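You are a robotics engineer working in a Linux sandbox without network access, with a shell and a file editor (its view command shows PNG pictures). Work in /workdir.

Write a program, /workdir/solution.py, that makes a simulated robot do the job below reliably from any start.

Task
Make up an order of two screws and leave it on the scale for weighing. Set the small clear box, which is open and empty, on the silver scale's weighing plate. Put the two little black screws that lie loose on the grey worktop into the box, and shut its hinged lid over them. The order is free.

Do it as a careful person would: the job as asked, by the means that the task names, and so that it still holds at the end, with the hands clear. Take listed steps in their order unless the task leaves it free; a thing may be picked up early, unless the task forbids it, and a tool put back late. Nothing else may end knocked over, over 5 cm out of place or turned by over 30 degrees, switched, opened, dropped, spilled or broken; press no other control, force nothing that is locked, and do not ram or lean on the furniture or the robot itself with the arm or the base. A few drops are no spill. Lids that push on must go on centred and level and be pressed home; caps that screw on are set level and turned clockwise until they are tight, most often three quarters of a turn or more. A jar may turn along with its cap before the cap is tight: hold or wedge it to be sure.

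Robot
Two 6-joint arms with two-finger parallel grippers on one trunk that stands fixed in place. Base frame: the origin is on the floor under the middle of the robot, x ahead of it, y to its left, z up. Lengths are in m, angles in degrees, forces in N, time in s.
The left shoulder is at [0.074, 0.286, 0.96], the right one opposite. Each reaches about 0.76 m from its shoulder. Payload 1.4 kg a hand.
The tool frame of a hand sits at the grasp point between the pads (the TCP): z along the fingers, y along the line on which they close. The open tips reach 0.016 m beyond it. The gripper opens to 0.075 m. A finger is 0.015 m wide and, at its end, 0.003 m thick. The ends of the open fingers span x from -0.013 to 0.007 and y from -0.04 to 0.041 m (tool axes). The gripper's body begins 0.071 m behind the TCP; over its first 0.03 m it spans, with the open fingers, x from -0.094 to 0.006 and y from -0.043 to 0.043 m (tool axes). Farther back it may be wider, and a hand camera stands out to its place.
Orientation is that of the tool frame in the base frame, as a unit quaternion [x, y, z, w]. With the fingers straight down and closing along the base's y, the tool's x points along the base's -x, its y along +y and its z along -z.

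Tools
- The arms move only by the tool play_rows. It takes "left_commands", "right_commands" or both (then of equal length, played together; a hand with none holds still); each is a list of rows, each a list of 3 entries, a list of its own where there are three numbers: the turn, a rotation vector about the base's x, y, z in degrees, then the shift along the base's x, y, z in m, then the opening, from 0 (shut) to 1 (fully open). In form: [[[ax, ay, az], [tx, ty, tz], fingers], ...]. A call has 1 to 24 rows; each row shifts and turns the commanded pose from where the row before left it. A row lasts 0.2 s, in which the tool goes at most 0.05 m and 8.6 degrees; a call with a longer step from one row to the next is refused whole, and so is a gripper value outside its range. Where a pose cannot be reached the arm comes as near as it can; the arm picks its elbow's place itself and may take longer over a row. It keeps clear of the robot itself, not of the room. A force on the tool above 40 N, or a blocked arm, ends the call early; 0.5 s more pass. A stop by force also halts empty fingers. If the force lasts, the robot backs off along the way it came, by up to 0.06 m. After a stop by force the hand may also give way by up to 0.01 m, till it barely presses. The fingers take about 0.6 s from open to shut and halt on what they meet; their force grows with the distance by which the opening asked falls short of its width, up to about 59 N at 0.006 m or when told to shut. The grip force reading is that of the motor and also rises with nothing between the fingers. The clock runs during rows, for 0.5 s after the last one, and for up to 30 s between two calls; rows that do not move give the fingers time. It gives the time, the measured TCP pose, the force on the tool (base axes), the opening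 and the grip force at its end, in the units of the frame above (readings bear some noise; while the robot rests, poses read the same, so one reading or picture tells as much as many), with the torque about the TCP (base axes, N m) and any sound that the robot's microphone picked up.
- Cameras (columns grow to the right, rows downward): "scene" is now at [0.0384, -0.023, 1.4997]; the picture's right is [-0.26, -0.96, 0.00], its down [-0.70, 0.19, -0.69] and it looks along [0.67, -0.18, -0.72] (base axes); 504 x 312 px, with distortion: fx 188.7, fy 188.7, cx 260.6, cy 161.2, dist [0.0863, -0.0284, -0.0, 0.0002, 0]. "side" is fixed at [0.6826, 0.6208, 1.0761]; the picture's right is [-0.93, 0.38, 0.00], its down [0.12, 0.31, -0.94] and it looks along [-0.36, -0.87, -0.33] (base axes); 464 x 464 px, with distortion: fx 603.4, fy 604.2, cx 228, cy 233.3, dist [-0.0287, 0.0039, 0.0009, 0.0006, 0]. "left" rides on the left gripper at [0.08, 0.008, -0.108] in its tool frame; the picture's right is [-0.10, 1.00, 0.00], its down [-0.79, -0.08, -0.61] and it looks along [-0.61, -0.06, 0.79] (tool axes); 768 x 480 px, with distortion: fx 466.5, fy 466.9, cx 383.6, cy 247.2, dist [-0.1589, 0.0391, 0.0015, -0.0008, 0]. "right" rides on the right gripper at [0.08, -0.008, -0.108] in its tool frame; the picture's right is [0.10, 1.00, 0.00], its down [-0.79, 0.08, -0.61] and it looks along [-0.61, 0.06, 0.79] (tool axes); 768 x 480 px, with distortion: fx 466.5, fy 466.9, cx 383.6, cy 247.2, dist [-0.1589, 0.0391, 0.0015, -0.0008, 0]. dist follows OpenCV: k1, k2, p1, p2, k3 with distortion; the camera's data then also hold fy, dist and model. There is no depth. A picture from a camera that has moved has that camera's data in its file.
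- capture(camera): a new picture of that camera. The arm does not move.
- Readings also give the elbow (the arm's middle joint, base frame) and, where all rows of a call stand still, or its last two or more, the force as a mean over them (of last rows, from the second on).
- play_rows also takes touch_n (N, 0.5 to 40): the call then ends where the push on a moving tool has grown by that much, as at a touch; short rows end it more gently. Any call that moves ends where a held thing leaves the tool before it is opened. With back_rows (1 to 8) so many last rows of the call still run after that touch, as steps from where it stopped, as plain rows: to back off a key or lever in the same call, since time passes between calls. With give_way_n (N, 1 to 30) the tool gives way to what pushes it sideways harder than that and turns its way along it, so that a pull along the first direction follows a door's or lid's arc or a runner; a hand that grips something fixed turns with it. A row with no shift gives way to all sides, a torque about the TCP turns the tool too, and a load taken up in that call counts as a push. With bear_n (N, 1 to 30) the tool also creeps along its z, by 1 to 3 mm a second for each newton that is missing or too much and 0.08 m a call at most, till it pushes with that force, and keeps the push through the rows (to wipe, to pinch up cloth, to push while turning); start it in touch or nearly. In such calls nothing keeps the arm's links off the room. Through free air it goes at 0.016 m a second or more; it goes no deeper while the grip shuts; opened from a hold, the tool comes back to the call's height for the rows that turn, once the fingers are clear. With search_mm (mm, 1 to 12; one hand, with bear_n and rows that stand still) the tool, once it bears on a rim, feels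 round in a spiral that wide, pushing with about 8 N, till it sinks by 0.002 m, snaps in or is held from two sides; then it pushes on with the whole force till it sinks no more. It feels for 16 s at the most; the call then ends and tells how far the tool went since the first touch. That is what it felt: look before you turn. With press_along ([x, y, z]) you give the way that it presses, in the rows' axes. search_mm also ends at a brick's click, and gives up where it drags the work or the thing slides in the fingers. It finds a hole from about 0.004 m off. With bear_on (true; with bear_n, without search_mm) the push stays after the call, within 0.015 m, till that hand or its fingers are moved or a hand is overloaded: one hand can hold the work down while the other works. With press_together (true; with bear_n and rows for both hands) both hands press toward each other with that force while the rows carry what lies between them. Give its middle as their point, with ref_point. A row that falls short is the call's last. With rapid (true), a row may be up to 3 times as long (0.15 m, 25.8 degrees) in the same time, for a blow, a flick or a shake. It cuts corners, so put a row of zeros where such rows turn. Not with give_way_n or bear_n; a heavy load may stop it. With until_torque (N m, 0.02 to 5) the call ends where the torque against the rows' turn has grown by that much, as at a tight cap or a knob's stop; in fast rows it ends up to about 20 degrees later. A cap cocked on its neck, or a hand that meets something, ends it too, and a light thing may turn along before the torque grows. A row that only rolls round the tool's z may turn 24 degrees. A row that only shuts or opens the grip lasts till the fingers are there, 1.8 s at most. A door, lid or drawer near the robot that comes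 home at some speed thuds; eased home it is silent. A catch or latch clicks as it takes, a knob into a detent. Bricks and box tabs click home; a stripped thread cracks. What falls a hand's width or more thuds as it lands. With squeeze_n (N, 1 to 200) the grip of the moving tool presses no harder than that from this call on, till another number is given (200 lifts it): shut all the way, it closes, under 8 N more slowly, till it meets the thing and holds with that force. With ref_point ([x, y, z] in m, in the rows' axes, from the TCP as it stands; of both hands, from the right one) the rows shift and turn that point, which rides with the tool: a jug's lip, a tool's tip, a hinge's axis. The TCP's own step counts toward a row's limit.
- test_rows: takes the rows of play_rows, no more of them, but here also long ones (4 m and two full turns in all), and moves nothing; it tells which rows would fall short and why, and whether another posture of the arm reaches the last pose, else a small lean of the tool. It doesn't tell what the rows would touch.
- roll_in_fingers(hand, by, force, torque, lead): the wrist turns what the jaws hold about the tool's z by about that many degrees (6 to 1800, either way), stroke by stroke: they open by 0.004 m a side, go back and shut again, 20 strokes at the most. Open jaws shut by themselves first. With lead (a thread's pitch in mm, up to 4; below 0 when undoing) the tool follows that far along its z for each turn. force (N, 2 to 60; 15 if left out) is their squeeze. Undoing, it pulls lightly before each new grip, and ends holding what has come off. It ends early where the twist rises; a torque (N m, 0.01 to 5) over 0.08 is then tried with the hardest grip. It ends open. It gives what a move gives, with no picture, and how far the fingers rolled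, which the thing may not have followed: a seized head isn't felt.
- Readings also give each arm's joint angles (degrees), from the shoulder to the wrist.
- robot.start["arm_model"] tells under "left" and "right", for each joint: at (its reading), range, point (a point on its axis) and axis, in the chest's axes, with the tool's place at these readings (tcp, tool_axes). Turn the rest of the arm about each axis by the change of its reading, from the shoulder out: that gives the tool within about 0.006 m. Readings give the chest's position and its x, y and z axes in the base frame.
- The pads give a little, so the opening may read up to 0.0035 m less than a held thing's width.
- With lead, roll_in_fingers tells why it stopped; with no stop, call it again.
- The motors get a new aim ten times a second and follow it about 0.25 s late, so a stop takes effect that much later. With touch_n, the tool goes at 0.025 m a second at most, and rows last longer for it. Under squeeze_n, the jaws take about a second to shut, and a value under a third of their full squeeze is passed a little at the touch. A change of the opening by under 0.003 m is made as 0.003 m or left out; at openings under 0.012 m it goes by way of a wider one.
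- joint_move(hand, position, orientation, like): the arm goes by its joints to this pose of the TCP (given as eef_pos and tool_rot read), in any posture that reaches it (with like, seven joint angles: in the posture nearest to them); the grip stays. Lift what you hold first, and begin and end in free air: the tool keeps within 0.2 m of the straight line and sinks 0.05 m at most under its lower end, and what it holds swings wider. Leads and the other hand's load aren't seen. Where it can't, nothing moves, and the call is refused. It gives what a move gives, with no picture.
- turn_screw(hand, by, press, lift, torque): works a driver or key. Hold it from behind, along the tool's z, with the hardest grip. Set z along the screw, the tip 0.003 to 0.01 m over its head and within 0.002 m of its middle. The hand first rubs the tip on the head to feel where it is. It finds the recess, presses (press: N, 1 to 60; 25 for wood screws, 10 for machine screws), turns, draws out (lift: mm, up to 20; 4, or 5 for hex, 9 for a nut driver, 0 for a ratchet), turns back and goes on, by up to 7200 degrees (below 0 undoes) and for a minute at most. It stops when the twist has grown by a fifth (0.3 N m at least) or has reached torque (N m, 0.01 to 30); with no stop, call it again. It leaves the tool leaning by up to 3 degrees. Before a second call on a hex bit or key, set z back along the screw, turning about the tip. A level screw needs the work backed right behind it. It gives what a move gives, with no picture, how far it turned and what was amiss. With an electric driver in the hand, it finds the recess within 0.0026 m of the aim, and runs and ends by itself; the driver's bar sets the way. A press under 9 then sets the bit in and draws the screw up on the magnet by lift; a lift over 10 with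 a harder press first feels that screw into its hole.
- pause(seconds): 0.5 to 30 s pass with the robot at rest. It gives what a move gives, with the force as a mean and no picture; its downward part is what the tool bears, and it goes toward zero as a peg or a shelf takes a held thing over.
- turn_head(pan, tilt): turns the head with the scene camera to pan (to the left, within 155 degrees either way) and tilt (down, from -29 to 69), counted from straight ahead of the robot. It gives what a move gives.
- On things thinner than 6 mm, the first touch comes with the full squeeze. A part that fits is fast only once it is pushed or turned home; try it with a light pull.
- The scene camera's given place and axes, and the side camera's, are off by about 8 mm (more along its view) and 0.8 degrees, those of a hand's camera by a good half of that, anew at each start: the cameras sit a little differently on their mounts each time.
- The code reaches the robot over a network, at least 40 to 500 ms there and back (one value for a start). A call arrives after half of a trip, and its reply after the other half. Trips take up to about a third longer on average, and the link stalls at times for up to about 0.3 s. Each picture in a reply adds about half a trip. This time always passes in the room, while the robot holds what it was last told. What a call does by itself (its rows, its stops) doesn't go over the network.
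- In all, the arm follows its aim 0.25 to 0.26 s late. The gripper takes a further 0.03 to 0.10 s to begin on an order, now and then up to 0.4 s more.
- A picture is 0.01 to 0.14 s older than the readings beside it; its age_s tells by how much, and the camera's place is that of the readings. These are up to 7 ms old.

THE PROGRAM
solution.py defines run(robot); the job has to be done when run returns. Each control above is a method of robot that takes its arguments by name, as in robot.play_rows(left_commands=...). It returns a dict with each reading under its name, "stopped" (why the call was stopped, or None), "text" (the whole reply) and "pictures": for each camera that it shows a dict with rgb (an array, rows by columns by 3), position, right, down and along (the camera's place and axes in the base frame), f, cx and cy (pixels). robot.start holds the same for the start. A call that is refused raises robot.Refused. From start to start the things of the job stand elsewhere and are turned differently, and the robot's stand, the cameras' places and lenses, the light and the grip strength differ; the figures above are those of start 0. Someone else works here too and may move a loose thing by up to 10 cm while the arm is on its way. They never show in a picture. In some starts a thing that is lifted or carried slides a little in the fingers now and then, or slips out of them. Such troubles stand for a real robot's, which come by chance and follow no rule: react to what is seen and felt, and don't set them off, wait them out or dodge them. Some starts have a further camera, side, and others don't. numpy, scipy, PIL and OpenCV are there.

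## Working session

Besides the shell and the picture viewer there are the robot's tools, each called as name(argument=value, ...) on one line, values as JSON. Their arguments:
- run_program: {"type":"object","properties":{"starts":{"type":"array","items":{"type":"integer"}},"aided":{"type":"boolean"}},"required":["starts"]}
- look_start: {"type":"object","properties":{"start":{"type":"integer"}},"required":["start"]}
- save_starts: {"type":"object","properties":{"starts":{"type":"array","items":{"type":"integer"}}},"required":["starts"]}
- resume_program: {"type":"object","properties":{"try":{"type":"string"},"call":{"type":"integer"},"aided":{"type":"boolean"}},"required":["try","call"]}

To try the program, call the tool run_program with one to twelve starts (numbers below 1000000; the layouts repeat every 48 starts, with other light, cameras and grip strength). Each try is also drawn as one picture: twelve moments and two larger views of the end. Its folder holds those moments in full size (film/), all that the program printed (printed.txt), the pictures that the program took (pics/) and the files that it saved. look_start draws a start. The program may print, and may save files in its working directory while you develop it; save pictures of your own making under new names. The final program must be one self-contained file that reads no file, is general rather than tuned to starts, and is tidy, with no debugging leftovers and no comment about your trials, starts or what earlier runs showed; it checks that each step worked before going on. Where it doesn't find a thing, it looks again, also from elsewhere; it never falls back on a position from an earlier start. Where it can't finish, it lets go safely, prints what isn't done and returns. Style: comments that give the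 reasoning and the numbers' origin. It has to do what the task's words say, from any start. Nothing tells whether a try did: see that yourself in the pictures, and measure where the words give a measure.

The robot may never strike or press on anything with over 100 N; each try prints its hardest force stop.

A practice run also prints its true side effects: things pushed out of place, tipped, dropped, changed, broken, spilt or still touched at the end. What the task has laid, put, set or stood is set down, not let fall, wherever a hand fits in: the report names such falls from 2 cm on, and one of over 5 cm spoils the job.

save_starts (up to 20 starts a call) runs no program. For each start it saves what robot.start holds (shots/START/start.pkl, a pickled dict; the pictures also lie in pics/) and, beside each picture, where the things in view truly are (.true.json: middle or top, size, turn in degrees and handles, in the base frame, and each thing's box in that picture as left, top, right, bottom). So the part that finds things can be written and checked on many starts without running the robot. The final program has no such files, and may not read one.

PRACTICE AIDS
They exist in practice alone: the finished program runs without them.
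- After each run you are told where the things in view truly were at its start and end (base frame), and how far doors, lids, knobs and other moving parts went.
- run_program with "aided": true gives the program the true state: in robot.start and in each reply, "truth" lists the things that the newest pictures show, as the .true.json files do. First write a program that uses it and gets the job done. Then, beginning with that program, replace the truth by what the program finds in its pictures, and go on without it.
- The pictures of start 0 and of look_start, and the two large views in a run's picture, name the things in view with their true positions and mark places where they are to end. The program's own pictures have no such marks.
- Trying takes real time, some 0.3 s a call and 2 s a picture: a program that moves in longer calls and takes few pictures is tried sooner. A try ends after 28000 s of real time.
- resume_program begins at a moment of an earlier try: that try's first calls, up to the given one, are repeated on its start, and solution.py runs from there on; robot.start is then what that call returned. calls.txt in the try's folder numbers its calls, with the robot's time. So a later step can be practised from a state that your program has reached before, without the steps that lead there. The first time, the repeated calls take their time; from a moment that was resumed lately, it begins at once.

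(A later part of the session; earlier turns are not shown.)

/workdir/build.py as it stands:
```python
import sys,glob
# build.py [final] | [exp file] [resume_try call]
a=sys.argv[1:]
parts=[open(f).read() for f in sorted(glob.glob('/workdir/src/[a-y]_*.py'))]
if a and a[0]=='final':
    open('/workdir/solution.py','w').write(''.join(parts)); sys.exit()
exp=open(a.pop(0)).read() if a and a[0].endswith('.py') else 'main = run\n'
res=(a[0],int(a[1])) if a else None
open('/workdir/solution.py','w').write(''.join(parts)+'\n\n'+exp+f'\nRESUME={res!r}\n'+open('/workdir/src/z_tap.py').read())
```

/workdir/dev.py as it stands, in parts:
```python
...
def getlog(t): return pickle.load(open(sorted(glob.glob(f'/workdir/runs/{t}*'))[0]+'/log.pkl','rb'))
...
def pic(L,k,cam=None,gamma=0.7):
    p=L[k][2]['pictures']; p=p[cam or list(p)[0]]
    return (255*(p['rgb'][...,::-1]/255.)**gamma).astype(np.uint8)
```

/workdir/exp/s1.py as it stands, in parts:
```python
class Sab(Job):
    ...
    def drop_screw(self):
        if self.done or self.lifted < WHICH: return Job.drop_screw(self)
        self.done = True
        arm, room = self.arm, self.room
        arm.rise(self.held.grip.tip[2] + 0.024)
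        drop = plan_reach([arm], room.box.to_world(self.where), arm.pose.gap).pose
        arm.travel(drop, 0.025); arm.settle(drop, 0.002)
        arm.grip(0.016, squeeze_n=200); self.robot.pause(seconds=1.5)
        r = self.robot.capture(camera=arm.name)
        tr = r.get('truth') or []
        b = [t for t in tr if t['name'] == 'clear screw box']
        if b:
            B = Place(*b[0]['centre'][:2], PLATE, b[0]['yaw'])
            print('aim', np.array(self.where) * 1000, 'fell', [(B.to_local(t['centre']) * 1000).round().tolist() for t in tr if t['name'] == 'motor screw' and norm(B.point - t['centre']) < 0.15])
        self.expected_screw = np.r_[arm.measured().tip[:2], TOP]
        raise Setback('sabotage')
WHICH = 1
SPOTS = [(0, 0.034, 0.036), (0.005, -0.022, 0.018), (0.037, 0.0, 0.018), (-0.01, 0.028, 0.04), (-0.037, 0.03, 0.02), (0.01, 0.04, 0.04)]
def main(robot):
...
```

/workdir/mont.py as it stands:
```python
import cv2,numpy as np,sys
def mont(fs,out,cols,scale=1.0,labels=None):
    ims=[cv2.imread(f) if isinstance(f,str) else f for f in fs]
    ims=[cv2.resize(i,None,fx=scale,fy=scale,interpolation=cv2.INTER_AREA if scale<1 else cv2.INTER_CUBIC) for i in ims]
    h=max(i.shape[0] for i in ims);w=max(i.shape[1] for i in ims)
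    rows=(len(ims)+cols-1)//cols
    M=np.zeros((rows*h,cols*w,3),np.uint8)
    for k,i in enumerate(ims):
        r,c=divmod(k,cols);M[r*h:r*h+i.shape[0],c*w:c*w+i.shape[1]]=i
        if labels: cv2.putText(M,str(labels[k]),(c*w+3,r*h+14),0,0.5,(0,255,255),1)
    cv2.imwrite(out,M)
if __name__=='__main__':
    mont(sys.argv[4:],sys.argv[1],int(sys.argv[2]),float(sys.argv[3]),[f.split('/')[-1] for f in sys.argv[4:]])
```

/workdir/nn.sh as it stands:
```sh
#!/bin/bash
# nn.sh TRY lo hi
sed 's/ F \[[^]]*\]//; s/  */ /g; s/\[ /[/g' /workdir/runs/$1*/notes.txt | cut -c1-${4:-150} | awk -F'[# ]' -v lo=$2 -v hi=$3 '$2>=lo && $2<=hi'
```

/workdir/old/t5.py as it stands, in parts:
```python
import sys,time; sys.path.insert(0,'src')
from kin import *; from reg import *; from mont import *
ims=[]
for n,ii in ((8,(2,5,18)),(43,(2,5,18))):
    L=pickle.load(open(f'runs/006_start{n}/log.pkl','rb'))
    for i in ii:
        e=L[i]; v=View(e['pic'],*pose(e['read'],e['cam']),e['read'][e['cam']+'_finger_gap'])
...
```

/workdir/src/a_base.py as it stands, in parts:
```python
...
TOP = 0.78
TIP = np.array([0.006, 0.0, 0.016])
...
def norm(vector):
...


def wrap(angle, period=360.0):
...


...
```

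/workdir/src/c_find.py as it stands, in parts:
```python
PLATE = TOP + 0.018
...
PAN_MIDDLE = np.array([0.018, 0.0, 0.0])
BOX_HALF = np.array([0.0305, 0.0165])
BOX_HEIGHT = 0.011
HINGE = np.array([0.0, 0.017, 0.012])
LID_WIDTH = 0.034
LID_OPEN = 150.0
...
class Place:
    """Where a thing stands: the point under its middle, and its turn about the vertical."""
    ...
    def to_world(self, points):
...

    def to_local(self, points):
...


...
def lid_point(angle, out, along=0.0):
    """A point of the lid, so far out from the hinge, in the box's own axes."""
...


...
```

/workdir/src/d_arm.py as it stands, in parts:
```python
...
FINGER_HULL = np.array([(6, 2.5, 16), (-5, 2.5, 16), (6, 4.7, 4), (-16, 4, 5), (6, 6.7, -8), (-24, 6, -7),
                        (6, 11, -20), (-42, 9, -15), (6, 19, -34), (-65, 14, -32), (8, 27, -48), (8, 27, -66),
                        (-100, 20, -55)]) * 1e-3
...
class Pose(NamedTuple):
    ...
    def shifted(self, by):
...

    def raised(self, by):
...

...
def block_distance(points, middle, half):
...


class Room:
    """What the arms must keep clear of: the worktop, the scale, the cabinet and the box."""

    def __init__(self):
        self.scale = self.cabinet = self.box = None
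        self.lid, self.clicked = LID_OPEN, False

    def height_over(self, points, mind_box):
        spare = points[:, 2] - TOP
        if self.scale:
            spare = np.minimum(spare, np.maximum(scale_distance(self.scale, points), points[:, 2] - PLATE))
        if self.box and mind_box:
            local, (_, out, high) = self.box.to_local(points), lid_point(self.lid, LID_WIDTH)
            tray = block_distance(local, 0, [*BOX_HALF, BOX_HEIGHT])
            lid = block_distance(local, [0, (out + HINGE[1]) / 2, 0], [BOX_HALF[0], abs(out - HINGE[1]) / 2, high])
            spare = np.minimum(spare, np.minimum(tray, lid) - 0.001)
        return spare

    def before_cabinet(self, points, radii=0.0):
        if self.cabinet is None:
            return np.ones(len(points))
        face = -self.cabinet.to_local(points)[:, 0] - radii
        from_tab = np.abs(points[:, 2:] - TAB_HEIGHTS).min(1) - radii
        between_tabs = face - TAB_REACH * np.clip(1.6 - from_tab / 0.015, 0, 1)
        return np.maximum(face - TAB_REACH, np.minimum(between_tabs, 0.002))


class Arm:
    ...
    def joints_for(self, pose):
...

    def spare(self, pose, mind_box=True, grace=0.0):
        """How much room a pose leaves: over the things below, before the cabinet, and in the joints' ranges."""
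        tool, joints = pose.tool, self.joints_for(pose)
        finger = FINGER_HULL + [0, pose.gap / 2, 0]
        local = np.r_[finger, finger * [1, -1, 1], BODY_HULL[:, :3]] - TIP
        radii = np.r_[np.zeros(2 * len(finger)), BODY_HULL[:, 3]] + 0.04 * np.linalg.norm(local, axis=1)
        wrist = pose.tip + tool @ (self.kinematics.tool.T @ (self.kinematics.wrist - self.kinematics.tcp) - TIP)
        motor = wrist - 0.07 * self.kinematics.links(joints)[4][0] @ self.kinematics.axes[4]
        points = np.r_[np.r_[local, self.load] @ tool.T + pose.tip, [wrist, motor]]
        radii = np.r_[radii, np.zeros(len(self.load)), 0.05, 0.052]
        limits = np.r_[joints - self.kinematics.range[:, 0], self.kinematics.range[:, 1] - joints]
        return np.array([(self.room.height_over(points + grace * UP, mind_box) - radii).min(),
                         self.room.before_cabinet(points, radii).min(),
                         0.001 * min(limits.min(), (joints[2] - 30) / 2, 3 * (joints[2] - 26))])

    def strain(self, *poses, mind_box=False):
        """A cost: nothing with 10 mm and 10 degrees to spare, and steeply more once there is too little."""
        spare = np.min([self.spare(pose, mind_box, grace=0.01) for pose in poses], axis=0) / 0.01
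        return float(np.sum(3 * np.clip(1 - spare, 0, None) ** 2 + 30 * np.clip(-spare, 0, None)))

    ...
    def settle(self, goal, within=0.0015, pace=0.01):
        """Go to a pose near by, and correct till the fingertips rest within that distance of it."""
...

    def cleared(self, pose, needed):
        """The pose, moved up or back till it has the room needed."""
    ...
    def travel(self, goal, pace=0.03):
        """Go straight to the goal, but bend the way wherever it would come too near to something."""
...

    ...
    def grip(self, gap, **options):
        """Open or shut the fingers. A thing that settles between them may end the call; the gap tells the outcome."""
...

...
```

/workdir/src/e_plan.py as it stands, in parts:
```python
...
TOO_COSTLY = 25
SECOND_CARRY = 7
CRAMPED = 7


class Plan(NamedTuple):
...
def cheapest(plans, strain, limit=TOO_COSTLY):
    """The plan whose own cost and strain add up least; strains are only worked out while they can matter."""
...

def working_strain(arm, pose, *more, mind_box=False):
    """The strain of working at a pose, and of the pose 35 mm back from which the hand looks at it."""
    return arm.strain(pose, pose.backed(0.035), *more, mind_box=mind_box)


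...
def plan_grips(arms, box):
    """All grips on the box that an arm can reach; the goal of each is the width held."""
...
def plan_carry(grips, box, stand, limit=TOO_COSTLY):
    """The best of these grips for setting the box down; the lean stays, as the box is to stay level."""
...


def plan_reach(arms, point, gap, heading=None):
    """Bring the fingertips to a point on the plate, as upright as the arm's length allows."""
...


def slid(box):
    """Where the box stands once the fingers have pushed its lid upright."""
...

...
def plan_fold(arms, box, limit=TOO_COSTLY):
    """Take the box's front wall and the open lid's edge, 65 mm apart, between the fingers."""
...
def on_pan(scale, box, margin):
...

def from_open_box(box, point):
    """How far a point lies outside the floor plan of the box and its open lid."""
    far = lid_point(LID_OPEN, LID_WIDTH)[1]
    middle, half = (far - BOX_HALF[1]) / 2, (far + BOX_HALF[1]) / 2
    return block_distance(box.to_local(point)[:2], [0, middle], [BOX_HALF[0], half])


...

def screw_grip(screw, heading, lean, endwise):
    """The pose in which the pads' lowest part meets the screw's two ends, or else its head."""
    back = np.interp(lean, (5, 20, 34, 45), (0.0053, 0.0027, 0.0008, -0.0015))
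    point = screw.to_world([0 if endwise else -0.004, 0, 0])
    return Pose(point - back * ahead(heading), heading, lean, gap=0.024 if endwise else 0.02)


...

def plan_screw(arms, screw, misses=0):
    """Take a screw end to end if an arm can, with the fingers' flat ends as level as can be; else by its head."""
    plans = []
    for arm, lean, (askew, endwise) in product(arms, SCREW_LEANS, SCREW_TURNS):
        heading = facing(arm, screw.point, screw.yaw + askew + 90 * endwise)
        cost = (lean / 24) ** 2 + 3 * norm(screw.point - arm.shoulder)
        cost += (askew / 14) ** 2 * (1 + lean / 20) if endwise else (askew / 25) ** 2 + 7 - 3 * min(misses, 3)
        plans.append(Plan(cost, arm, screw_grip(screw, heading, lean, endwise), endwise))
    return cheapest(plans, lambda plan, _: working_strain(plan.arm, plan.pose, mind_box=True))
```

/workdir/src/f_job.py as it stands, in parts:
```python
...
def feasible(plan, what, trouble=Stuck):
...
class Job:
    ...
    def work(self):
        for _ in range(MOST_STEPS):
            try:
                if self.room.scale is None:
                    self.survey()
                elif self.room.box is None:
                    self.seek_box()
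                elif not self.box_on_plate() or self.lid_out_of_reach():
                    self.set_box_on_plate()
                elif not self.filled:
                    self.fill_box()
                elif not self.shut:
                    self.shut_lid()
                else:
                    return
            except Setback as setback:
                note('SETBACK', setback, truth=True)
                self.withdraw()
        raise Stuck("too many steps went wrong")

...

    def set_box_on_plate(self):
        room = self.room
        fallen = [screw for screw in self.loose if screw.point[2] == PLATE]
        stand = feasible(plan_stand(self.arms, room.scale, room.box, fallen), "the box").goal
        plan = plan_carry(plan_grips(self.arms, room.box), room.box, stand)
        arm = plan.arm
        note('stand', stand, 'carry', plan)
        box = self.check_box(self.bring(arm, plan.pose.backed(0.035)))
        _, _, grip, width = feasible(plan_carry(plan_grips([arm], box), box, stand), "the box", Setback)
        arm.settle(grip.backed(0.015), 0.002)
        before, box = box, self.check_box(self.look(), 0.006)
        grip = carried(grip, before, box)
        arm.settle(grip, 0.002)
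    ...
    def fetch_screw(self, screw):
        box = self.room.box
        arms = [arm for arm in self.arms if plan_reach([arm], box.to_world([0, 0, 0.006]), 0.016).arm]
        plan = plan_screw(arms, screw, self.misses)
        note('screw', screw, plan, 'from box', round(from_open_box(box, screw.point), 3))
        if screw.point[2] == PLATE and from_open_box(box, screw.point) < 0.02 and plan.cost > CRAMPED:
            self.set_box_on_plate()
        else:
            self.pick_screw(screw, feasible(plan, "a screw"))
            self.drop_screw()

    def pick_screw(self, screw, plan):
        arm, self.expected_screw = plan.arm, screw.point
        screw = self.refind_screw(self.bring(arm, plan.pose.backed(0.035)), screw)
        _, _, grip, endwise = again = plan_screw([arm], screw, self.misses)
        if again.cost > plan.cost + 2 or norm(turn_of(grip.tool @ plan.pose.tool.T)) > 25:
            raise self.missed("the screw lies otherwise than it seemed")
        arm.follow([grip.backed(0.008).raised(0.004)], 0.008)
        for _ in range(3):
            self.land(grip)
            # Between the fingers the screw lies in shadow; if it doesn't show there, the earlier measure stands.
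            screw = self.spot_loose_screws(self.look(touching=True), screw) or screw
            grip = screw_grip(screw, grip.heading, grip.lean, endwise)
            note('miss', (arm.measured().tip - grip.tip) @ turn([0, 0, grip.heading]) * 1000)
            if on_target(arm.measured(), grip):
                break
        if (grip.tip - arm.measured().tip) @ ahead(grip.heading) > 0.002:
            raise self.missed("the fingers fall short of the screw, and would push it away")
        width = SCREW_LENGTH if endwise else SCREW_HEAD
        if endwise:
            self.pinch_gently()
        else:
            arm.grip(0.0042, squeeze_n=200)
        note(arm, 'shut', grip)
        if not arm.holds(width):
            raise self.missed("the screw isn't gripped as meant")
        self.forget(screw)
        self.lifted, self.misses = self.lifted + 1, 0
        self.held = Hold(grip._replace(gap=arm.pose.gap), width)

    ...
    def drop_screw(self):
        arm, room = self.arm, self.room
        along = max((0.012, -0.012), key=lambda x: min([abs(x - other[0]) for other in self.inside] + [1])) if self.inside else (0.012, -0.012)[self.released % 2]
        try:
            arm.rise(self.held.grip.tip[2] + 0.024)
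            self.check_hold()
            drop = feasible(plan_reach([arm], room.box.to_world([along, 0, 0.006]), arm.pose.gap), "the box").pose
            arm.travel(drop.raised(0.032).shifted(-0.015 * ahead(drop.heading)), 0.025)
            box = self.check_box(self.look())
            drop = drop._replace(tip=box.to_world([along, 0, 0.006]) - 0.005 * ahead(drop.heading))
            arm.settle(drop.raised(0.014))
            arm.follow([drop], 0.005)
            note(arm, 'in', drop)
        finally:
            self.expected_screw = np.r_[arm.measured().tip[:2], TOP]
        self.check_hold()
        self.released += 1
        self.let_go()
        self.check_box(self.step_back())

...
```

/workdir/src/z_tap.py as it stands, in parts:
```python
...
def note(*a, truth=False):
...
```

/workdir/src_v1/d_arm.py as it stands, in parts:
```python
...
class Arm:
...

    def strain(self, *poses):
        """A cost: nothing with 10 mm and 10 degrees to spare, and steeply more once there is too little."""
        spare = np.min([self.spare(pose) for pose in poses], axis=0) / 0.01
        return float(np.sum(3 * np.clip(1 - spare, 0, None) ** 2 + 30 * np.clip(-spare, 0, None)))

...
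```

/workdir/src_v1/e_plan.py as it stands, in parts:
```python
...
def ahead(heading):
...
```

```bash
cd /workdir && cat > nb.sh <<'EOF'
#!/bin/bash
# nb.sh TRY lo hi : notes without look/hop lines
./nn.sh $1 $2 $3 ${4:-170} | grep -vE "^#[0-9]+ (look|hop|pinch|miss) " | sed 's/ | lid.*//' 
EOF
chmod +x nb.sh; ./nb.sh 047_start35 56 120
```

```text
#59 box (0.5120,-0.0272,-125.1; 0.62) 150.0 
#59 inside (0.5049,-0.0393,-125.0; 0.87) 
#62 box (0.5118,-0.0263,-124.7; 0.67) 150.0 
#62 inside (0.5047,-0.0386,-120.0; 0.93) 
#64 inside (0.5046,-0.0394,-125.0; 0.93) 
#68 inside (0.5048,-0.0390,-125.0; 0.90) 
#72 inside (0.5046,-0.0390,-125.0; 0.97) 
#72 screw (0.5752,-0.0509,-60.0; 0.89) <7.0 right [574. -52. 798.] h25 l28 b0 True> from box 0.02 
#74 seen None 
#80 shut [1.1 1.1 3.8] gap 0.0068 0.2 
#80 SETBACK the screw isn't gripped as meant box [0.53, -0.034, 0.816] y-124 t83 | scr [0.579, -0.046, 0.801] y110 | scr [0.522, -0.049, 0.804] y-140
#82 screw (0.5745,-0.0495,115.0; 0.88) <10.2 right [573. -50. 798.] h10 l28 b0 True> from box 0.018 
#82 stand (0.5041,-0.0399,-165.0; 0.00) carry <0.2 right [497. -19. 804.] h55 l20 b0 0.0018> 
#84 box (0.5128,-0.0207,-124.2; 0.13) 150.0 
#84 SETBACK the box isn't where it was box [0.529, -0.032, 0.816] y-124 t83 | scr [0.579, -0.046, 0.801] y110 | scr [0.521, -0.048, 0.804] y-140
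#87 spot_box (0.4493,0.0748,4.1; 0.19) 
#87 spot_box (0.4368,0.0880,-90.8; 0.19) 
#87 spot_box (0.4501,0.0836,176.4; 0.15) 
#87 spot_box (0.4611,0.0892,90.5; 0.15) 
#87 spot_box (0.4496,0.0744,-178.3; 0.12) 
#87 spot_box (0.4459,0.0702,176.2; 0.19) 
#87 spot_box (0.4321,0.0683,-91.0; 0.18) 
#87 spot_box (0.4323,0.0688,89.7; 0.15) 
#87 spot_box (0.4468,0.0615,-177.9; 0.13) 
#87 spot_box (0.4453,0.0841,2.4; 0.12) 
#90 spot_box (0.5646,-0.0539,56.9; 0.38) 
#90 spot_box (0.5593,-0.0580,49.0; 0.38) 
#90 spot_box (0.5678,-0.0504,62.0; 0.33) 
#90 spot_box (0.5612,-0.0522,-122.8; 0.31) 
#90 spot_box (0.5591,-0.0582,-129.8; 0.25) 
#90 spot_box (0.5385,-0.0388,54.7; 0.46) 
#90 screw (0.5745,-0.0495,115.0; 0.88) <4.2 right [573. -50. 798.] h25 l28 b0 True> from box 0.019 
#93 seen (0.5790,-0.0445,100.0; 0.83) 
#98 shut [1.4 2.1 3.2] gap 0.0078 0.0 
#98 SETBACK the screw isn't gripped as meant box [0.531, -0.036, 0.816] y-124 t83 | scr [0.584, -0.038, 0.801] y70 | scr [0.522, -0.052, 0.804] y-138
#101 screw (0.5792,-0.0440,105.0; 0.89) <3.7 right [578. -44. 798.] h15 l28 b0 True> from box 0.02 
#104 seen (0.5840,-0.0368,65.0; 0.91) 
#104 SETBACK the screw lies otherwise than it seemed box [0.531, -0.034, 0.816] y-124 t83 | scr [0.584, -0.038, 0.801] y70 | scr [0.522, -0.051, 0.804] y-138
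#105 screw (0.5840,-0.0368,65.0; 0.91) <2.5 right [582. -41. 798.] h55 l34 b0 False> from box 0.019 
#107 seen (0.5841,-0.0376,65.0; 0.88) 
#114 shut [0.2 1.7 3.4] gap 0.0048 6.6 
#117 box (0.5476,-0.0486,48.8; 0.10) 150.0 
#117 SETBACK the box isn't where it was box [0.536, -0.033, 0.816] y-127 t83 | scr [0.523, -0.056, 0.839] y19 | scr [0.53, -0.047, 0.804] y-128
```

```bash
cd /workdir && ./nb.sh 047_start36 62 200 | grep -vE "inside| box \(" | head -60; grep -E "scr \[" runs/047_start37/notes.txt | sed 's/.*\(#[0-9]*\) .*lid [0-9.]*/\1/' | cut -c1-120 | awk '!s[$2 $3 $4 $5 $6 $7 $8 $9 $10]++' | head -20
```

```text
#66 in [-2.1 1.7 -0.6] gap 0.005 5.0 
#99 screw (0.6308,-0.0045,85.0; 0.88) <7.0 left [632. -5. 798.] h-5 l45 b0 True> from box 0.015 
#102 seen None 
#102 SETBACK the screw isn't where it was box [0.591, -0.001, 0.803] y16 t0 | scr [0.634, -0.001, 0.8] y100 | scr [0.592, 0.006, 0.805] y149
#108 screw (0.6314,-0.0047,90.0; 0.91) <6.9 right [633. -5. 798.] h-0 l45 b0 True> from box 0.012 
#110 seen None 
#110 SETBACK the screw isn't where it was box [0.591, -0.001, 0.803] y16 t0 | scr [0.634, -0.001, 0.8] y100 | scr [0.592, 0.006, 0.805] y149
#115 screw (0.6314,-0.0047,90.0; 0.92) <6.9 right [633. -5. 798.] h-0 l45 b0 True> from box 0.012 
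#117 seen None 
#117 SETBACK the screw isn't where it was box [0.591, -0.001, 0.803] y16 t0 | scr [0.634, -0.001, 0.8] y100 | scr [0.592, 0.006, 0.805] y149
#122 screw (0.6313,-0.0045,90.0; 0.93) <6.9 right [633. -4. 798.] h-0 l45 b0 True> from box 0.011 
#124 seen None 
#124 SETBACK the screw isn't where it was box [0.591, -0.001, 0.803] y16 t0 | scr [0.634, -0.001, 0.8] y100 | scr [0.592, 0.006, 0.805] y149
#129 screw (0.6313,-0.0047,90.0; 0.93) <6.9 right [633. -5. 798.] h0 l45 b0 True> from box 0.011 
#131 seen None 
#131 SETBACK the screw isn't where it was box [0.591, -0.001, 0.803] y16 t0 | scr [0.634, -0.001, 0.8] y100 | scr [0.592, 0.006, 0.805] y149
#136 screw (0.6312,-0.0047,90.0; 0.93) <6.9 right [633. -5. 798.] h0 l45 b0 True> from box 0.012 
#138 seen None 
#138 SETBACK the screw isn't where it was box [0.591, -0.001, 0.803] y16 t0 | scr [0.634, -0.001, 0.8] y100 | scr [0.592, 0.006, 0.805] y149
#144 screw (0.6314,-0.0046,90.0; 0.93) <6.9 right [633. -5. 798.] h-0 l45 b0 True> from box 0.011 
#146 seen None 
#146 SETBACK the screw isn't where it was box [0.591, -0.001, 0.803] y16 t0 | scr [0.634, -0.001, 0.8] y100 | scr [0.592, 0.006, 0.805] y149
#151 screw (0.6313,-0.0050,90.0; 0.91) <6.9 right [633. -5. 798.] h0 l45 b0 True> from box 0.011 
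#153 seen None 
#153 SETBACK the screw isn't where it was box [0.591, -0.001, 0.803] y16 t0 | scr [0.634, -0.001, 0.8] y100 | scr [0.592, 0.006, 0.805] y149
#158 screw (0.6314,-0.0048,85.0; 0.91) <6.9 left [633. -5. 798.] h-5 l45 b0 True> from box 0.012 
#161 seen (0.6419,-0.0260,25.0; 0.85) 
#161 SETBACK the screw lies otherwise than it seemed box [0.591, -0.001, 0.803] y16 t0 | scr [0.634, -0.001, 0.8] y100 | scr [0.592, 0.006, 0.805] y149
#162 screw (0.6419,-0.0260,25.0; 0.85) <9.3 right [639. -27. 798.] h25 l40 b0 False> from box 0.02 
#162 stand (0.6083,0.0080,30.0; 0.00) carry <1.0 right [589. -20. 804.] h15 l40 b0 0.0018> 
#169 down [-1.1 -1.3 -0.6] gap 0.0194 0.3 
#170 shut [-1. -1.1 -0.4] gap 0.0018 55.0 
#173 over pan [-1.3 -0.4 12.3] gap 0.0018 54.6 
#174 down [3.7 4.2 1.4] gap 0.0018 54.3 
#178 screw (0.6419,-0.0260,25.0; 0.85) <9.0 right [639. -27. 798.] h25 l40 b0 False> from box 0.03 
#180 seen (0.6315,-0.0057,110.0; 0.88) 
#180 SETBACK the screw lies otherwise than it seemed box [0.616, 0.014, 0.803] y32 t0 | scr [0.636, -0.001, 0.8] y107 | scr [0.616, 0.021, 0.805] y163
#181 screw (0.6315,-0.0057,110.0; 0.88) <8.1 left [634. -11. 798.] h-50 l45 b0 False> from box 0.008 
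#181 stand (0.5963,0.0220,45.0; 0.00) carry <1.1 right [618. -5. 804.] h31 l40 b0 0.0018> 
#187 down [0. -0.7 1. ] gap 0.0198 0.1 
#188 shut [0.5 -0.5 1.3] gap 0.0018 54.9 
#191 over pan [3.3 1. 18.6] gap 0.0018 55.1 
#192 down [0.6 0.6 -1.4] gap 0.0018 55.4 
#198 screw (0.6315,-0.0057,110.0; 0.88) <5.8 right [632. -6. 798.] h20 l40 b0 True> from box 0.026 
#200 seen (0.6308,-0.0041,110.0; 0.81) 
#17
```

```bash
cd /workdir && python3 - <<'EOF'
exec(open('/workdir/dev.py').read())
L=getlog('047_start37'); seen=set()
for k,(n,kw,r) in enumerate(L):
    for t in r.get('truth') or []:
        if t['name']=='motor screw' and t['yaw'] not in(-70,-115) and n=='capture':
            key=tuple(np.round(t['centre'],2))
            print(k,t['centre'],t['yaw'],t.get('tilt'),t.get('box'),end=' ; ') if k>48 and abs(t['centre'][2]-0.805)>0.0015 else 0
L2=getlog('047_start36')
mont([pic(L2,110),pic(L2,161)],'/workdir/v/a.png',2,0.8,[110,161])
EOF
```

```text
52 [0.507, 0.219, 0.783] 33.0 0 None ; 55 [0.507, 0.219, 0.783] 33.0 0 None ; 58 [0.507, 0.219, 0.783] 33.0 0 None ; 60 [0.507, 0.219, 0.783] 33.0 0 None ; 64 [0.583, 0.08, 0.839] 68.0 24 None ; 88 [0.682, 0.101, 0.785] -168.0 98 None ; 91 [0.682, 0.101, 0.785] -168.0 98 None ; 112 [0.682, 0.101, 0.785] -168.0 98 None ; 
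```

View /workdir/v/a.png

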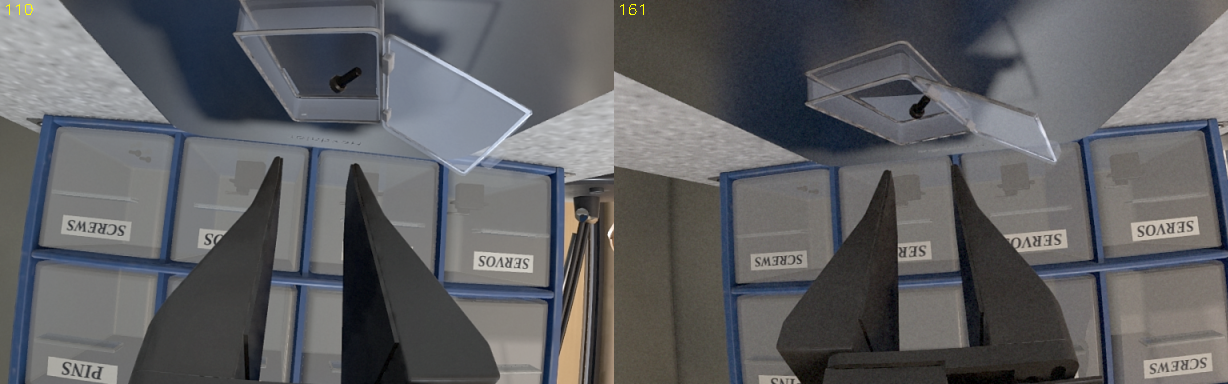

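```bash
cd /workdir && python3 - <<'EOF'
def sub(f, a, b):
    s = open(f).read(); assert s.count(a) == 1, (f, a, s.count(a)); open(f, 'w').write(s.replace(a, b))
J, A, P = 'src/f_job.py', 'src/d_arm.py', 'src/e_plan.py'
sub(A, '''class Room:
''', '''def box_distance(box, lid, points):
    """How far points lie outside the box, and outside the space under its lid at that angle."""
    local, (_, out, high) = box.to_local(points), lid_point(lid, LID_WIDTH)
    return np.minimum(block_distance(local, 0, [*BOX_HALF, BOX_HEIGHT]),
                      block_distance(local, [0, (out + HINGE[1]) / 2, 0], [BOX_HALF[0], abs(out - HINGE[1]) / 2, high]))


class Room:
''')
sub(A, '''            local, (_, out, high) = self.box.to_local(points), lid_point(self.lid, LID_WIDTH)
            tray = block_distance(local, 0, [*BOX_HALF, BOX_HEIGHT])
            lid = block_distance(local, [0, (out + HINGE[1]) / 2, 0], [BOX_HALF[0], abs(out - HINGE[1]) / 2, high])
            spare = np.minimum(spare, np.minimum(tray, lid) - 0.001)
''', '''            spare = np.minimum(spare, box_distance(self.box, self.lid, points) - 0.001)
''')
sub(A, '''    def spare(self, pose, mind_box=True, grace=0.0):
        """How much room a pose leaves: over the things below, before the cabinet, and in the joints' ranges."""
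        tool, joints = pose.tool, self.joints_for(pose)
        finger = FINGER_HULL + [0, pose.gap / 2, 0]
''', '''    def hull(self, pose, joints):
        """Balls (middles and radii) that outline the hand, its load and the wrist."""
        tool, finger = pose.tool, FINGER_HULL + [0, pose.gap / 2, 0]
''')
sub(A, '''        points = np.r_[np.r_[local, self.load] @ tool.T + pose.tip, [wrist, motor]]
        radii = np.r_[radii, np.zeros(len(self.load)), 0.05, 0.052]
''', '''        return (np.r_[np.r_[local, self.load] @ tool.T + pose.tip, [wrist, motor]],
                np.r_[radii, np.zeros(len(self.load)), 0.05, 0.052])

    def spare(self, pose, mind_box=True, grace=0.0):
        """How much room a pose leaves: over the things below, before the cabinet, and in the joints' ranges."""
        joints = self.joints_for(pose)
        points, radii = self.hull(pose, joints)
''')
sub(A, '''    def strain(self, *poses, mind_box=False):''', '''    def strain(self, *poses):''')
sub(A, '''self.spare(pose, mind_box, grace=0.01)''', '''self.spare(pose, mind_box=False, grace=0.01)''')
sub(P, '''def working_strain(arm, pose, *more, mind_box=False):''', '''def working_strain(arm, pose, *more):''')
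sub(P, '''*more, mind_box=mind_box)''', '''*more)''')
s = open(P).read()
a, b = s.index('def from_open_box'), s.index('def screw_grip')
s = s[:a] + '''def crowds(box, plan):
    """Whether the open box is within 6 mm of the planned hand, or between its fingertips and its camera."""
    arm, pose = plan.arm, plan.pose
    points, radii = arm.hull(pose, arm.joints_for(pose))
    sight = np.linspace(pose.tip, pose.tip + pose.tool @ (arm.calibration.given_place - TIP), 20)
    distances = box_distance(box, LID_OPEN, np.r_[points, sight])
    return (distances - np.r_[radii, np.zeros(len(sight))]).min() < 0.006


def plan_stand(arms, scale, box, make_way=None):
    """Where on the pan the box should stand: near the middle, and so that all later steps can be reached."""
    grips, stands = plan_grips(arms, box), []
    least = min([TOO_COSTLY] + [grip.cost for grip in grips])
    for x, y in product((0.028, 0.014, 0, -0.012, -0.022, -0.03), (-0.04, -0.028, -0.014, 0, 0.014, 0.028, 0.04)):
        point = scale.to_world(PAN_MIDDLE + [x, y, 0])
        filling = sum(min(plan_reach([arm], point, 0.016).cost, 8) for arm in arms) / 2
        for stand in (Place(*point, yaw) for yaw in range(0, 360, 15)):
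            if on_pan(scale, stand, 0.008) and on_pan(scale, slid(stand), 0.008):
                off = norm((stand.point + slid(stand).point) / 2 - scale.to_world(PAN_MIDDLE))
                stands.append(Plan(least + filling + (off / 0.022) ** 2 + abs(wrap(stand.yaw - box.yaw)) / 200, goal=stand))

    def strain(plan, limit):
        # The box comes to rest up to 5 mm off its aim, so it is tried that much nearer to a hand that needs the way.
        if make_way:
            toward = make_way.pose.tip - plan.goal.point
            if crowds(Place(*plan.goal.point + 0.005 * toward / norm(toward), plan.goal.yaw), make_way):
                return TOO_COSTLY
        folding = plan_fold(arms, plan.goal, limit).cost
        if box.point[2] == TOP:
            folding = min(folding, SECOND_CARRY)
        return folding + plan_carry(grips, box, plan.goal, limit + least - folding).cost - least
    return cheapest(stands, strain)


''' + s[b:]
open(P, 'w').write(s)
sub(P, '''def plan_screw(arms, screw, misses=0):''', '''def plan_screw(arms, screw, misses, box=None):''')
sub(P, '''    return cheapest(plans, lambda plan, _: working_strain(plan.arm, plan.pose, mind_box=True))''',
 '''    return cheapest(plans, lambda plan, _: TOO_COSTLY if box and crowds(box, plan) else working_strain(plan.arm, plan.pose))''')
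sub(P, '''CRAMPED = 7
''', '')
sub(J, '''    def set_box_on_plate(self):
        room = self.room
        fallen = [screw for screw in self.loose if screw.point[2] == PLATE]
        stand = feasible(plan_stand(self.arms, room.scale, room.box, fallen), "the box").goal
''', '''    def set_box_on_plate(self, stand):
        room = self.room
''')
sub(J, '''                    self.set_box_on_plate()
                elif''', '''                    self.set_box_on_plate(feasible(plan_stand(self.arms, self.room.scale, self.room.box), "the box").goal)
                elif''')
s = open(J).read()
a, b = s.index('        plan = plan_screw(arms, screw, self.misses)\n'), s.index('    def pick_screw')
s = s[:a] + '''        plan, unhindered = plan_screw(arms, screw, self.misses, box), plan_screw(arms, screw, self.misses)
        note('screw', screw, plan, unhindered, 'local', box.to_local(screw.point) * 1000)
        stand = plan.cost > unhindered.cost + 3 and plan_stand(self.arms, self.room.scale, box, unhindered).goal
        if stand:
            self.set_box_on_plate(stand)
        else:
            self.pick_screw(screw, feasible(plan, "a screw"))
            self.drop_screw()

''' + s[b:]
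open(J, 'w').write(s)
sub(J, '''plan_screw([arm], screw, self.misses)''', '''plan_screw([arm], screw, self.misses, self.room.box)''')
sub(J, '''            arm.travel(drop.raised(0.032).shifted(-0.015 * ahead(drop.heading)), 0.025)
''', '''            arm.travel(drop.raised(0.02), 0.025)
''')
sub(J, '''            drop = feasible(plan_reach([arm], room.box.to_world([along, 0, 0.006]), arm.pose.gap), "the box").pose
''', '''            drop = feasible(plan_reach([arm], room.box.to_world([along, 0, 0.006]), arm.pose.gap), "the box").pose
            drop = drop.shifted(-0.005 * ahead(drop.heading))
''')
EOF
cat t6.py | head -30; cat t17.py | head
```

```text
exec(open('/workdir/t5.py').read().split("if __name__")[0])
def layout(n):
    T=truth(n); g=lambda k:[t for t in T if t['name']==k]
    sc=g('kitchen scale')[0]; scale=Place(*sc['centre'][:2],PLATE,sc['yaw']+90)
    b=g('clear screw box')[0]; box=Place(*b['centre'][:2],TOP,b['yaw'])
    scr=[Place(*t['centre'][:2],TOP,t['yaw']) for t in g('motor screw') if t['centre'][2]<0.79]
    inw=scale.axes[:,0]; d=max(scale.point@inw+0.115,box.point@inw+0.045)
    if abs(scale.yaw)<1: d=min(x for x in (0.645,0.695,0.745) if x>=d)
    for t in T:
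        if 'cabinet drawer' in t['name']: d=np.array(t['centre'])[:2]@inw[:2]-0.07
        if t['name']=='top drawer' and abs(scale.yaw)<1: d=t['centre'][0]+0.134
    d={18:0.545,45:0.595,7:0.745}.get(n,d)
    return scale,box,scr,Place(*(inw*d)[:2],TOP,scale.yaw)
if __name__=='__main__':
  for n in (map(int,sys.argv[1:]) if sys.argv[1:] else range(48)):
    st=pickle.load(open(f'/workdir/shots/{n}/start.pkl','rb')); room=Room(); arms=[Arm(Fake(st),h,room) for h in('right','left')]
    room.scale,box,scr,room.cabinet=layout(n); t=time.time(); room.box=box
    S=plan_stand(arms,room.scale,box); dt=time.time()-t
    if S.goal is None: print(n,'NO STAND'); continue
    C=plan_carry(plan_grips(arms,box),box,S.goal); F=plan_fold(arms,S.goal); D=[plan_reach([a],S.goal.point,0.013) for a in arms]
    f=lambda P:f"{P.arm.name[0]} h{P.pose.heading:.0f} l{P.pose.lean} c{P.cost:.1f}" if P.arm else 'NONE'
    out=f"{n} {dt:.0f}s off{((room.scale.to_local(S.goal.point)-PAN_MIDDLE)[:2]*1000).round().astype(int)} y{S.goal.yaw:.0f} carry {f(C)} {'L' if C.goal>0.01 else ''} fold {f(F)} drop {[p.pose and p.pose.lean for p in D]}"
    room.box=S.goal
    for s in scr:
        P=plan_screw(arms,s); out+=f" | {f(P)}"+(f" a{wrap(P.pose.heading-s.yaw+90*P.goal,180):.0f} {'' if P.goal else 'ACROSS'}" if P.arm else '')
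    print(out,flush=True)
exec(open('/workdir/t6.py').read().split("if __name__=='__main__':\n  for")[0])
from collections import Counter
C=Counter()
for n in range(48):
    st=pickle.load(open(f'/workdir/shots/{n}/start.pkl','rb')); room=Room(); arms=[Arm(Fake(st),h,room) for h in('right','left')]
    room.scale,box,scr,room.cabinet=layout(n)
    for s in scr:
        P=plan_screw(arms,s)
        if not P.arm: print(n,'NONE',s.point,s.yaw); continue
        C[P.pose.lean,P.goal]+=1
```

```bash
cd /workdir && sed -i 's/P=plan_screw(arms,s);/P=plan_screw(arms,s,0,S.goal);/' t6.py && sed -i 's/plan_screw(arms,s)/plan_screw(arms,s,0)/' t17.py && (python3 t6.py $(seq 0 23) > /tmp/a.txt & python3 t6.py $(seq 24 47) > /tmp/b.txt; wait; cat /tmp/a.txt /tmp/b.txt | sed 's/  */ /g' | cut -c1-135)
```

```text
0 0s off[ 0 -14] y15 carry r h20 l20 c0.2 fold r h15 l28 c0.4 drop [20, 28] | r h30 l5 c1.1 a0 | l h53 l5 c1.3 a0 
1 3s off[-12 0] y-135 carry r h20 l40 c1.1 fold r h45 l40 c1.3 drop [40, 28] | r h1 l12 c1.8 a0 | l h62 l5 c1.7 a0 
2 0s off[0 0] y45 carry r h24 l34 c0.5 fold r h45 l28 c0.3 drop [28, 20] | r h-51 l5 c1.3 a0 | l h-51 l5 c1.2 a0 
3 2s off[0 0] y150 carry r h-12 l40 c1.7 fold l h-30 l20 c0.2 drop [40, 20] | r h-27 l5 c1.5 a0 | l h-13 l12 c1.8 a-0 
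4 0s off[0 0] y30 carry r h20 l40 c1.8 fold r h30 l28 c0.3 drop [28, 20] | r h3 l5 c1.3 a0 | l h39 l5 c1.0 a0 
5 0s off[0 0] y150 carry r h40 l34 c1.1 fold l h-30 l20 c0.2 drop [34, 20] | r h48 l5 c1.5 a0 | l h-48 l5 c1.6 a0 
6 1s off[-12 0] y-135 carry r h23 l34 c0.5 fold r h45 l34 c0.8 drop [34, 28] | r h-59 l5 c1.5 a0 | l h50 l5 c1.2 a0 
7 2s off[-12 0] y150 carry r h-1 l34 c1.1 fold l h-30 l28 c0.4 drop [34, 28] | r h14 l5 c1.3 a0 | l h-14 l34 c3.9 a0 
8 1s off[0 0] y30 carry r h-5 l34 c0.6 fold r h30 l34 c0.6 drop [34, 34] | r h63 l5 c1.4 a0 | l h-17 l5 c1.4 a0 
9 1s off[-12 0] y-135 carry r h5 l34 c0.5 fold r h45 l34 c0.9 drop [34, 28] | r h47 l20 c2.4 a0 | l h-3 l5 c1.4 a-0 
10 0s off[0 0] y150 carry r h24 l34 c1.0 fold l h-30 l20 c0.2 drop [34, 20] | r h-53 l5 c1.5 a0 | l h-80 l5 c1.3 a0 
11 1s off[-12 0] y-60 carry r h15 l28 c0.7 fold l h-60 l34 c0.9 drop [28, 28] | r h11 l20 c2.1 a0 
12 0s off[0 0] y-150 carry r h1 l40 c1.2 fold r h30 l20 c0.2 drop [20, 28] | r h7 l5 c1.0 a0 | l h-118 l5 c1.2 a0 
13 1s off[-12 0] y150 carry r h1 l28 c0.8 fold l h-30 l28 c0.3 drop [28, 28] | r h-57 l5 c1.2 a0 | l h-23 l5 c1.2 a-0 
14 1s off[-12 0] y-150 carry r h-25 l28 c0.5 fold r h30 l28 c0.3 drop [28, 28] | r h-21 l5 c1.4 a0 | l h54 l12 c1.8 a0 
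15 3s off[-12 -14] y135 carry r h-20 l40 c2.0 fold l h-45 l34 c0.8 drop [40, 28] | r h-13 l5 c1.5 a-0 | l h49 l5 c1.5 a0 
16 0s off[0 0] y-15 carry l h-7 l20 c0.3 fold l h-15 l20 c0.2 drop [34, 20] | r h60 l5 c1.4 a0 | l h63 l5 c1.4 a0 
17 3s off[-12 0] y-135 carry r h-12 l40 c1.2 fold r h45 l40 c1.1 drop [40, 28] | r h11 l5 c1.3 a0 | l h15 l5 c1.4 a-0 
18 2s off[-12 -14] y150 carry r h-49 l45 c5.2 L fold l h-30 l34 c0.6 drop [45, 28] | l h-39 l5 c1.5 a0 | l h20 l28 c3.8 a-0 
19 2s off[ 0 -14] y15 carry r h75 l34 c1.1 fold r h15 l34 c0.7 drop [34, 45] | r h80 l5 c1.4 a0 | l h-45 l20 c2.5 a0 
20 1s off[-12 0] y-135 carry r h12 l34 c0.5 fold r h45 l34 c0.7 drop [34, 28] | r h-50 l5 c1.5 a0 | l h21 l20 c3.0 a-5 
21 2s off[-12 0] y150 carry r h20 l40 c1.6 fold l h-30 l28 c0.3 drop [40, 28] | r h20 l5 c1.5 a0 | l h72 l5 c1.4 a0 
22 0s off[0 0] y-30 carry l h-94 l20 c0.5 fold l h-30 l20 c0.2 drop [28, 20] | r h-32 l5 c2.3 a0 | l h61 l5 c1.2 a0 
23 1s off[-22 0] y-135 carry r h-20 l28 c0.4 fold r h45 l28 c0.3 drop [28, 20] | r h-55 l5 c1.3 a0 | l h-21 l5 c1.2 a-0 
24 1s off[-12 0] y-30 carry l h-47 l40 c1.0 fold l h-30 l20 c0.2 drop [34, 20] | r h-56 l5 c1.1 a0 | l h-54 l5 c1.4 a0 
25 0s off[0 0] y-165 carry r h-12 l28 c0.3 fold r h15 l20 c0.2 drop [20, 28] | r h-82 l5 c1.0 a0 | l h31 l5 c1.5 a0 
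26 1s off[-12 0] y-45 carry r h17 l28 c0.7 fold l h-45 l34 c0.7 drop [28, 34] | r h35 l5 c1.3 a0 | l h-49 l5 c1.5 a0 
27 1s off[-12 0] y-135 carry r h48 l34 c0.7 fold r h45 l34 c0.6 drop [34, 28] | r h-40 l12 c1.8 a0 | l h34 l5 c1.2 a0 
28 0s off[-12 0] y-135 carry r h45 l40 c1.1 fold r h45 l28 c0.3 drop [28, 20] | r h12 l20 c2.2 a0 | l h72 l5 c1.3 a0 
29 1s off[-12 -14] y30 carry r h5 l34 c0.6 fold r h30 l34 c0.6 drop [34, 28] | r h71 l5 c1.3 a0 | l h43 l5 c1.4 a0 
30 0s off[0 0] y-135 carry r h39 l28 c0.2 fold r h45 l28 c0.3 drop [28, 20] | r h-41 l5 c1.4 a0 | l h43 l12 c1.9 a0 
31 3s off[-12 0] y-135 carry r h-2 l40 c1.1 fold r h45 l40 c1.2 drop [40, 28] | r h-4 l34 c4.6 a5 | l h-11 l20 c2.3 a0 
32 0s off[0 0] y30 carry r h-0 l34 c0.6 fold r h30 l28 c0.3 drop [28, 20] | r h81 l5 c1.2 a0 | l h59 l5 c1.2 a0 
33 0s off[0 0] y-135 carry r h64 l28 c0.4 fold r h45 l28 c0.3 drop [28, 20] | r h88 l5 c1.4 a0 | l h-82 l12 c1.8 a0 
34 1s off[ 0 -14] y30 carry r h35 l34 c0.6 fold r h30 l34 c0.6 drop [34, 34] | r h105 l5 c1.3 a0 | l h-6 l28 c3.1 a0 
35 0s off[-12 0] y-150 carry r h-13 l20 c0.2 fold r h30 l20 c0.2 drop [20, 28] | r h4 l28 c3.4 a0 | l h-34 l5 c1.5 a0 
36 3s off[-22 -14] y15 carry r h-5 l34 c0.6 fold r h15 l34 c0.8 drop [34, 34] | r h-14 l5 c1.5 a0 
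37 3s off[ 0 -14] y30 carry l h-37 l34 c1.2 fold r h30 l40 c1.1 drop [40, 28] | r h-45 l28 c4.0 a5 
38 0s off[0 0] y-165 carry r h-11 l20 c0.2 fold r h15 l20 c0.2 drop [20, 28] | r h92 l5 c1.2 a0 | l h47 l5 c1.4 a-0 
39 1s off[ 0 14] y150 carry r h-14 l28 c0.9 fold l h-30 l34 c0.6 drop [28, 34] | r h40 l5 c1.3 a-0 | l h-22 l12 c1.8 a0 
40 0s off[0 0] y-45 carry r h50 l20 c0.7 fold l h-45 l28 c0.3 drop [20, 28] | r h-9 l5 c1.3 a0 | l h63 l12 c1.9 a0 
41 3s off[-12 0] y-135 carry r h18 l40 c1.0 fold r h45 l40 c1.3 drop [40, 28] | r h-15 l5 c1.2 a0 | l h-10 l45 c12.4 a0 ACROSS
42 0s off[0 0] y15 carry r h32 l45 c4.1 fold r h15 l28 c0.4 drop [28, 28] | r h90 l5 c1.4 a0 | l h-1 l5 c1.2 a0 
43 0s off[-12 0] y-135 carry r h79 l20 c0.7 fold r h45 l28 c0.3 drop [20, 20] | r h30 l20 c2.7 a-0 | l h-37 l28 c3.0 a0 
44 0s off[0 0] y165 carry l h-40 l28 c0.3 fold l h-15 l28 c0.4 drop [28, 28] | r h78 l5 c1.0 a0 | l h-44 l5 c1.5 a0 
45 8s off[-22 0] y150 carry r h-58 l40 c6.4 L fold l h-30 l45 c1.8 drop [40, 45] | r h96 l5 c1.2 a0 | l h-30 l45 c6.7 a5 
46 3s off[-12 -14] y30 carry l h-54 l28 c1.0 fold r h30 l40 c1.1 drop [40, 28] | r h-44 l5 c1.5 a0 | l h-56 l5 c1.5 a0 
47 1s off[-12 0] y-120 carry r h6 l28 c0.3 fold r h60 l28 c0.5 drop [28, 20] | r h-5 l5 c1.2 a0 | l h50 l5 c2.6 a0 
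```

```bash
cd /workdir && python3 - <<'EOF'
s=open('exp/s1.py').read()
s=s.replace("arm.travel(drop, 0.025); arm.settle(drop, 0.002)","drop = arm.cleared(drop, [0.005, -1, -1]); arm.travel(drop.raised(0.015), 0.025); arm.settle(drop, 0.002)")
s=s.replace("SPOTS = [(0, 0.034, 0.036), (0.005, -0.022, 0.018), (0.037, 0.0, 0.018), (-0.01, 0.028, 0.04), (-0.037, 0.03, 0.02), (0.01, 0.04, 0.04)]",
"SPOTS = [(0, 0.06, 0.008), (0.04, 0.03, 0.008), (0.04, 0.0, 0.008), (-0.01, -0.026, 0.008), (-0.04, 0.03, 0.008), (-0.04, 0.0, 0.008)]")
open('exp/s1.py','w').write(s)
EOF
python3 build.py exp/s1.py
```

```text
(no output)
```

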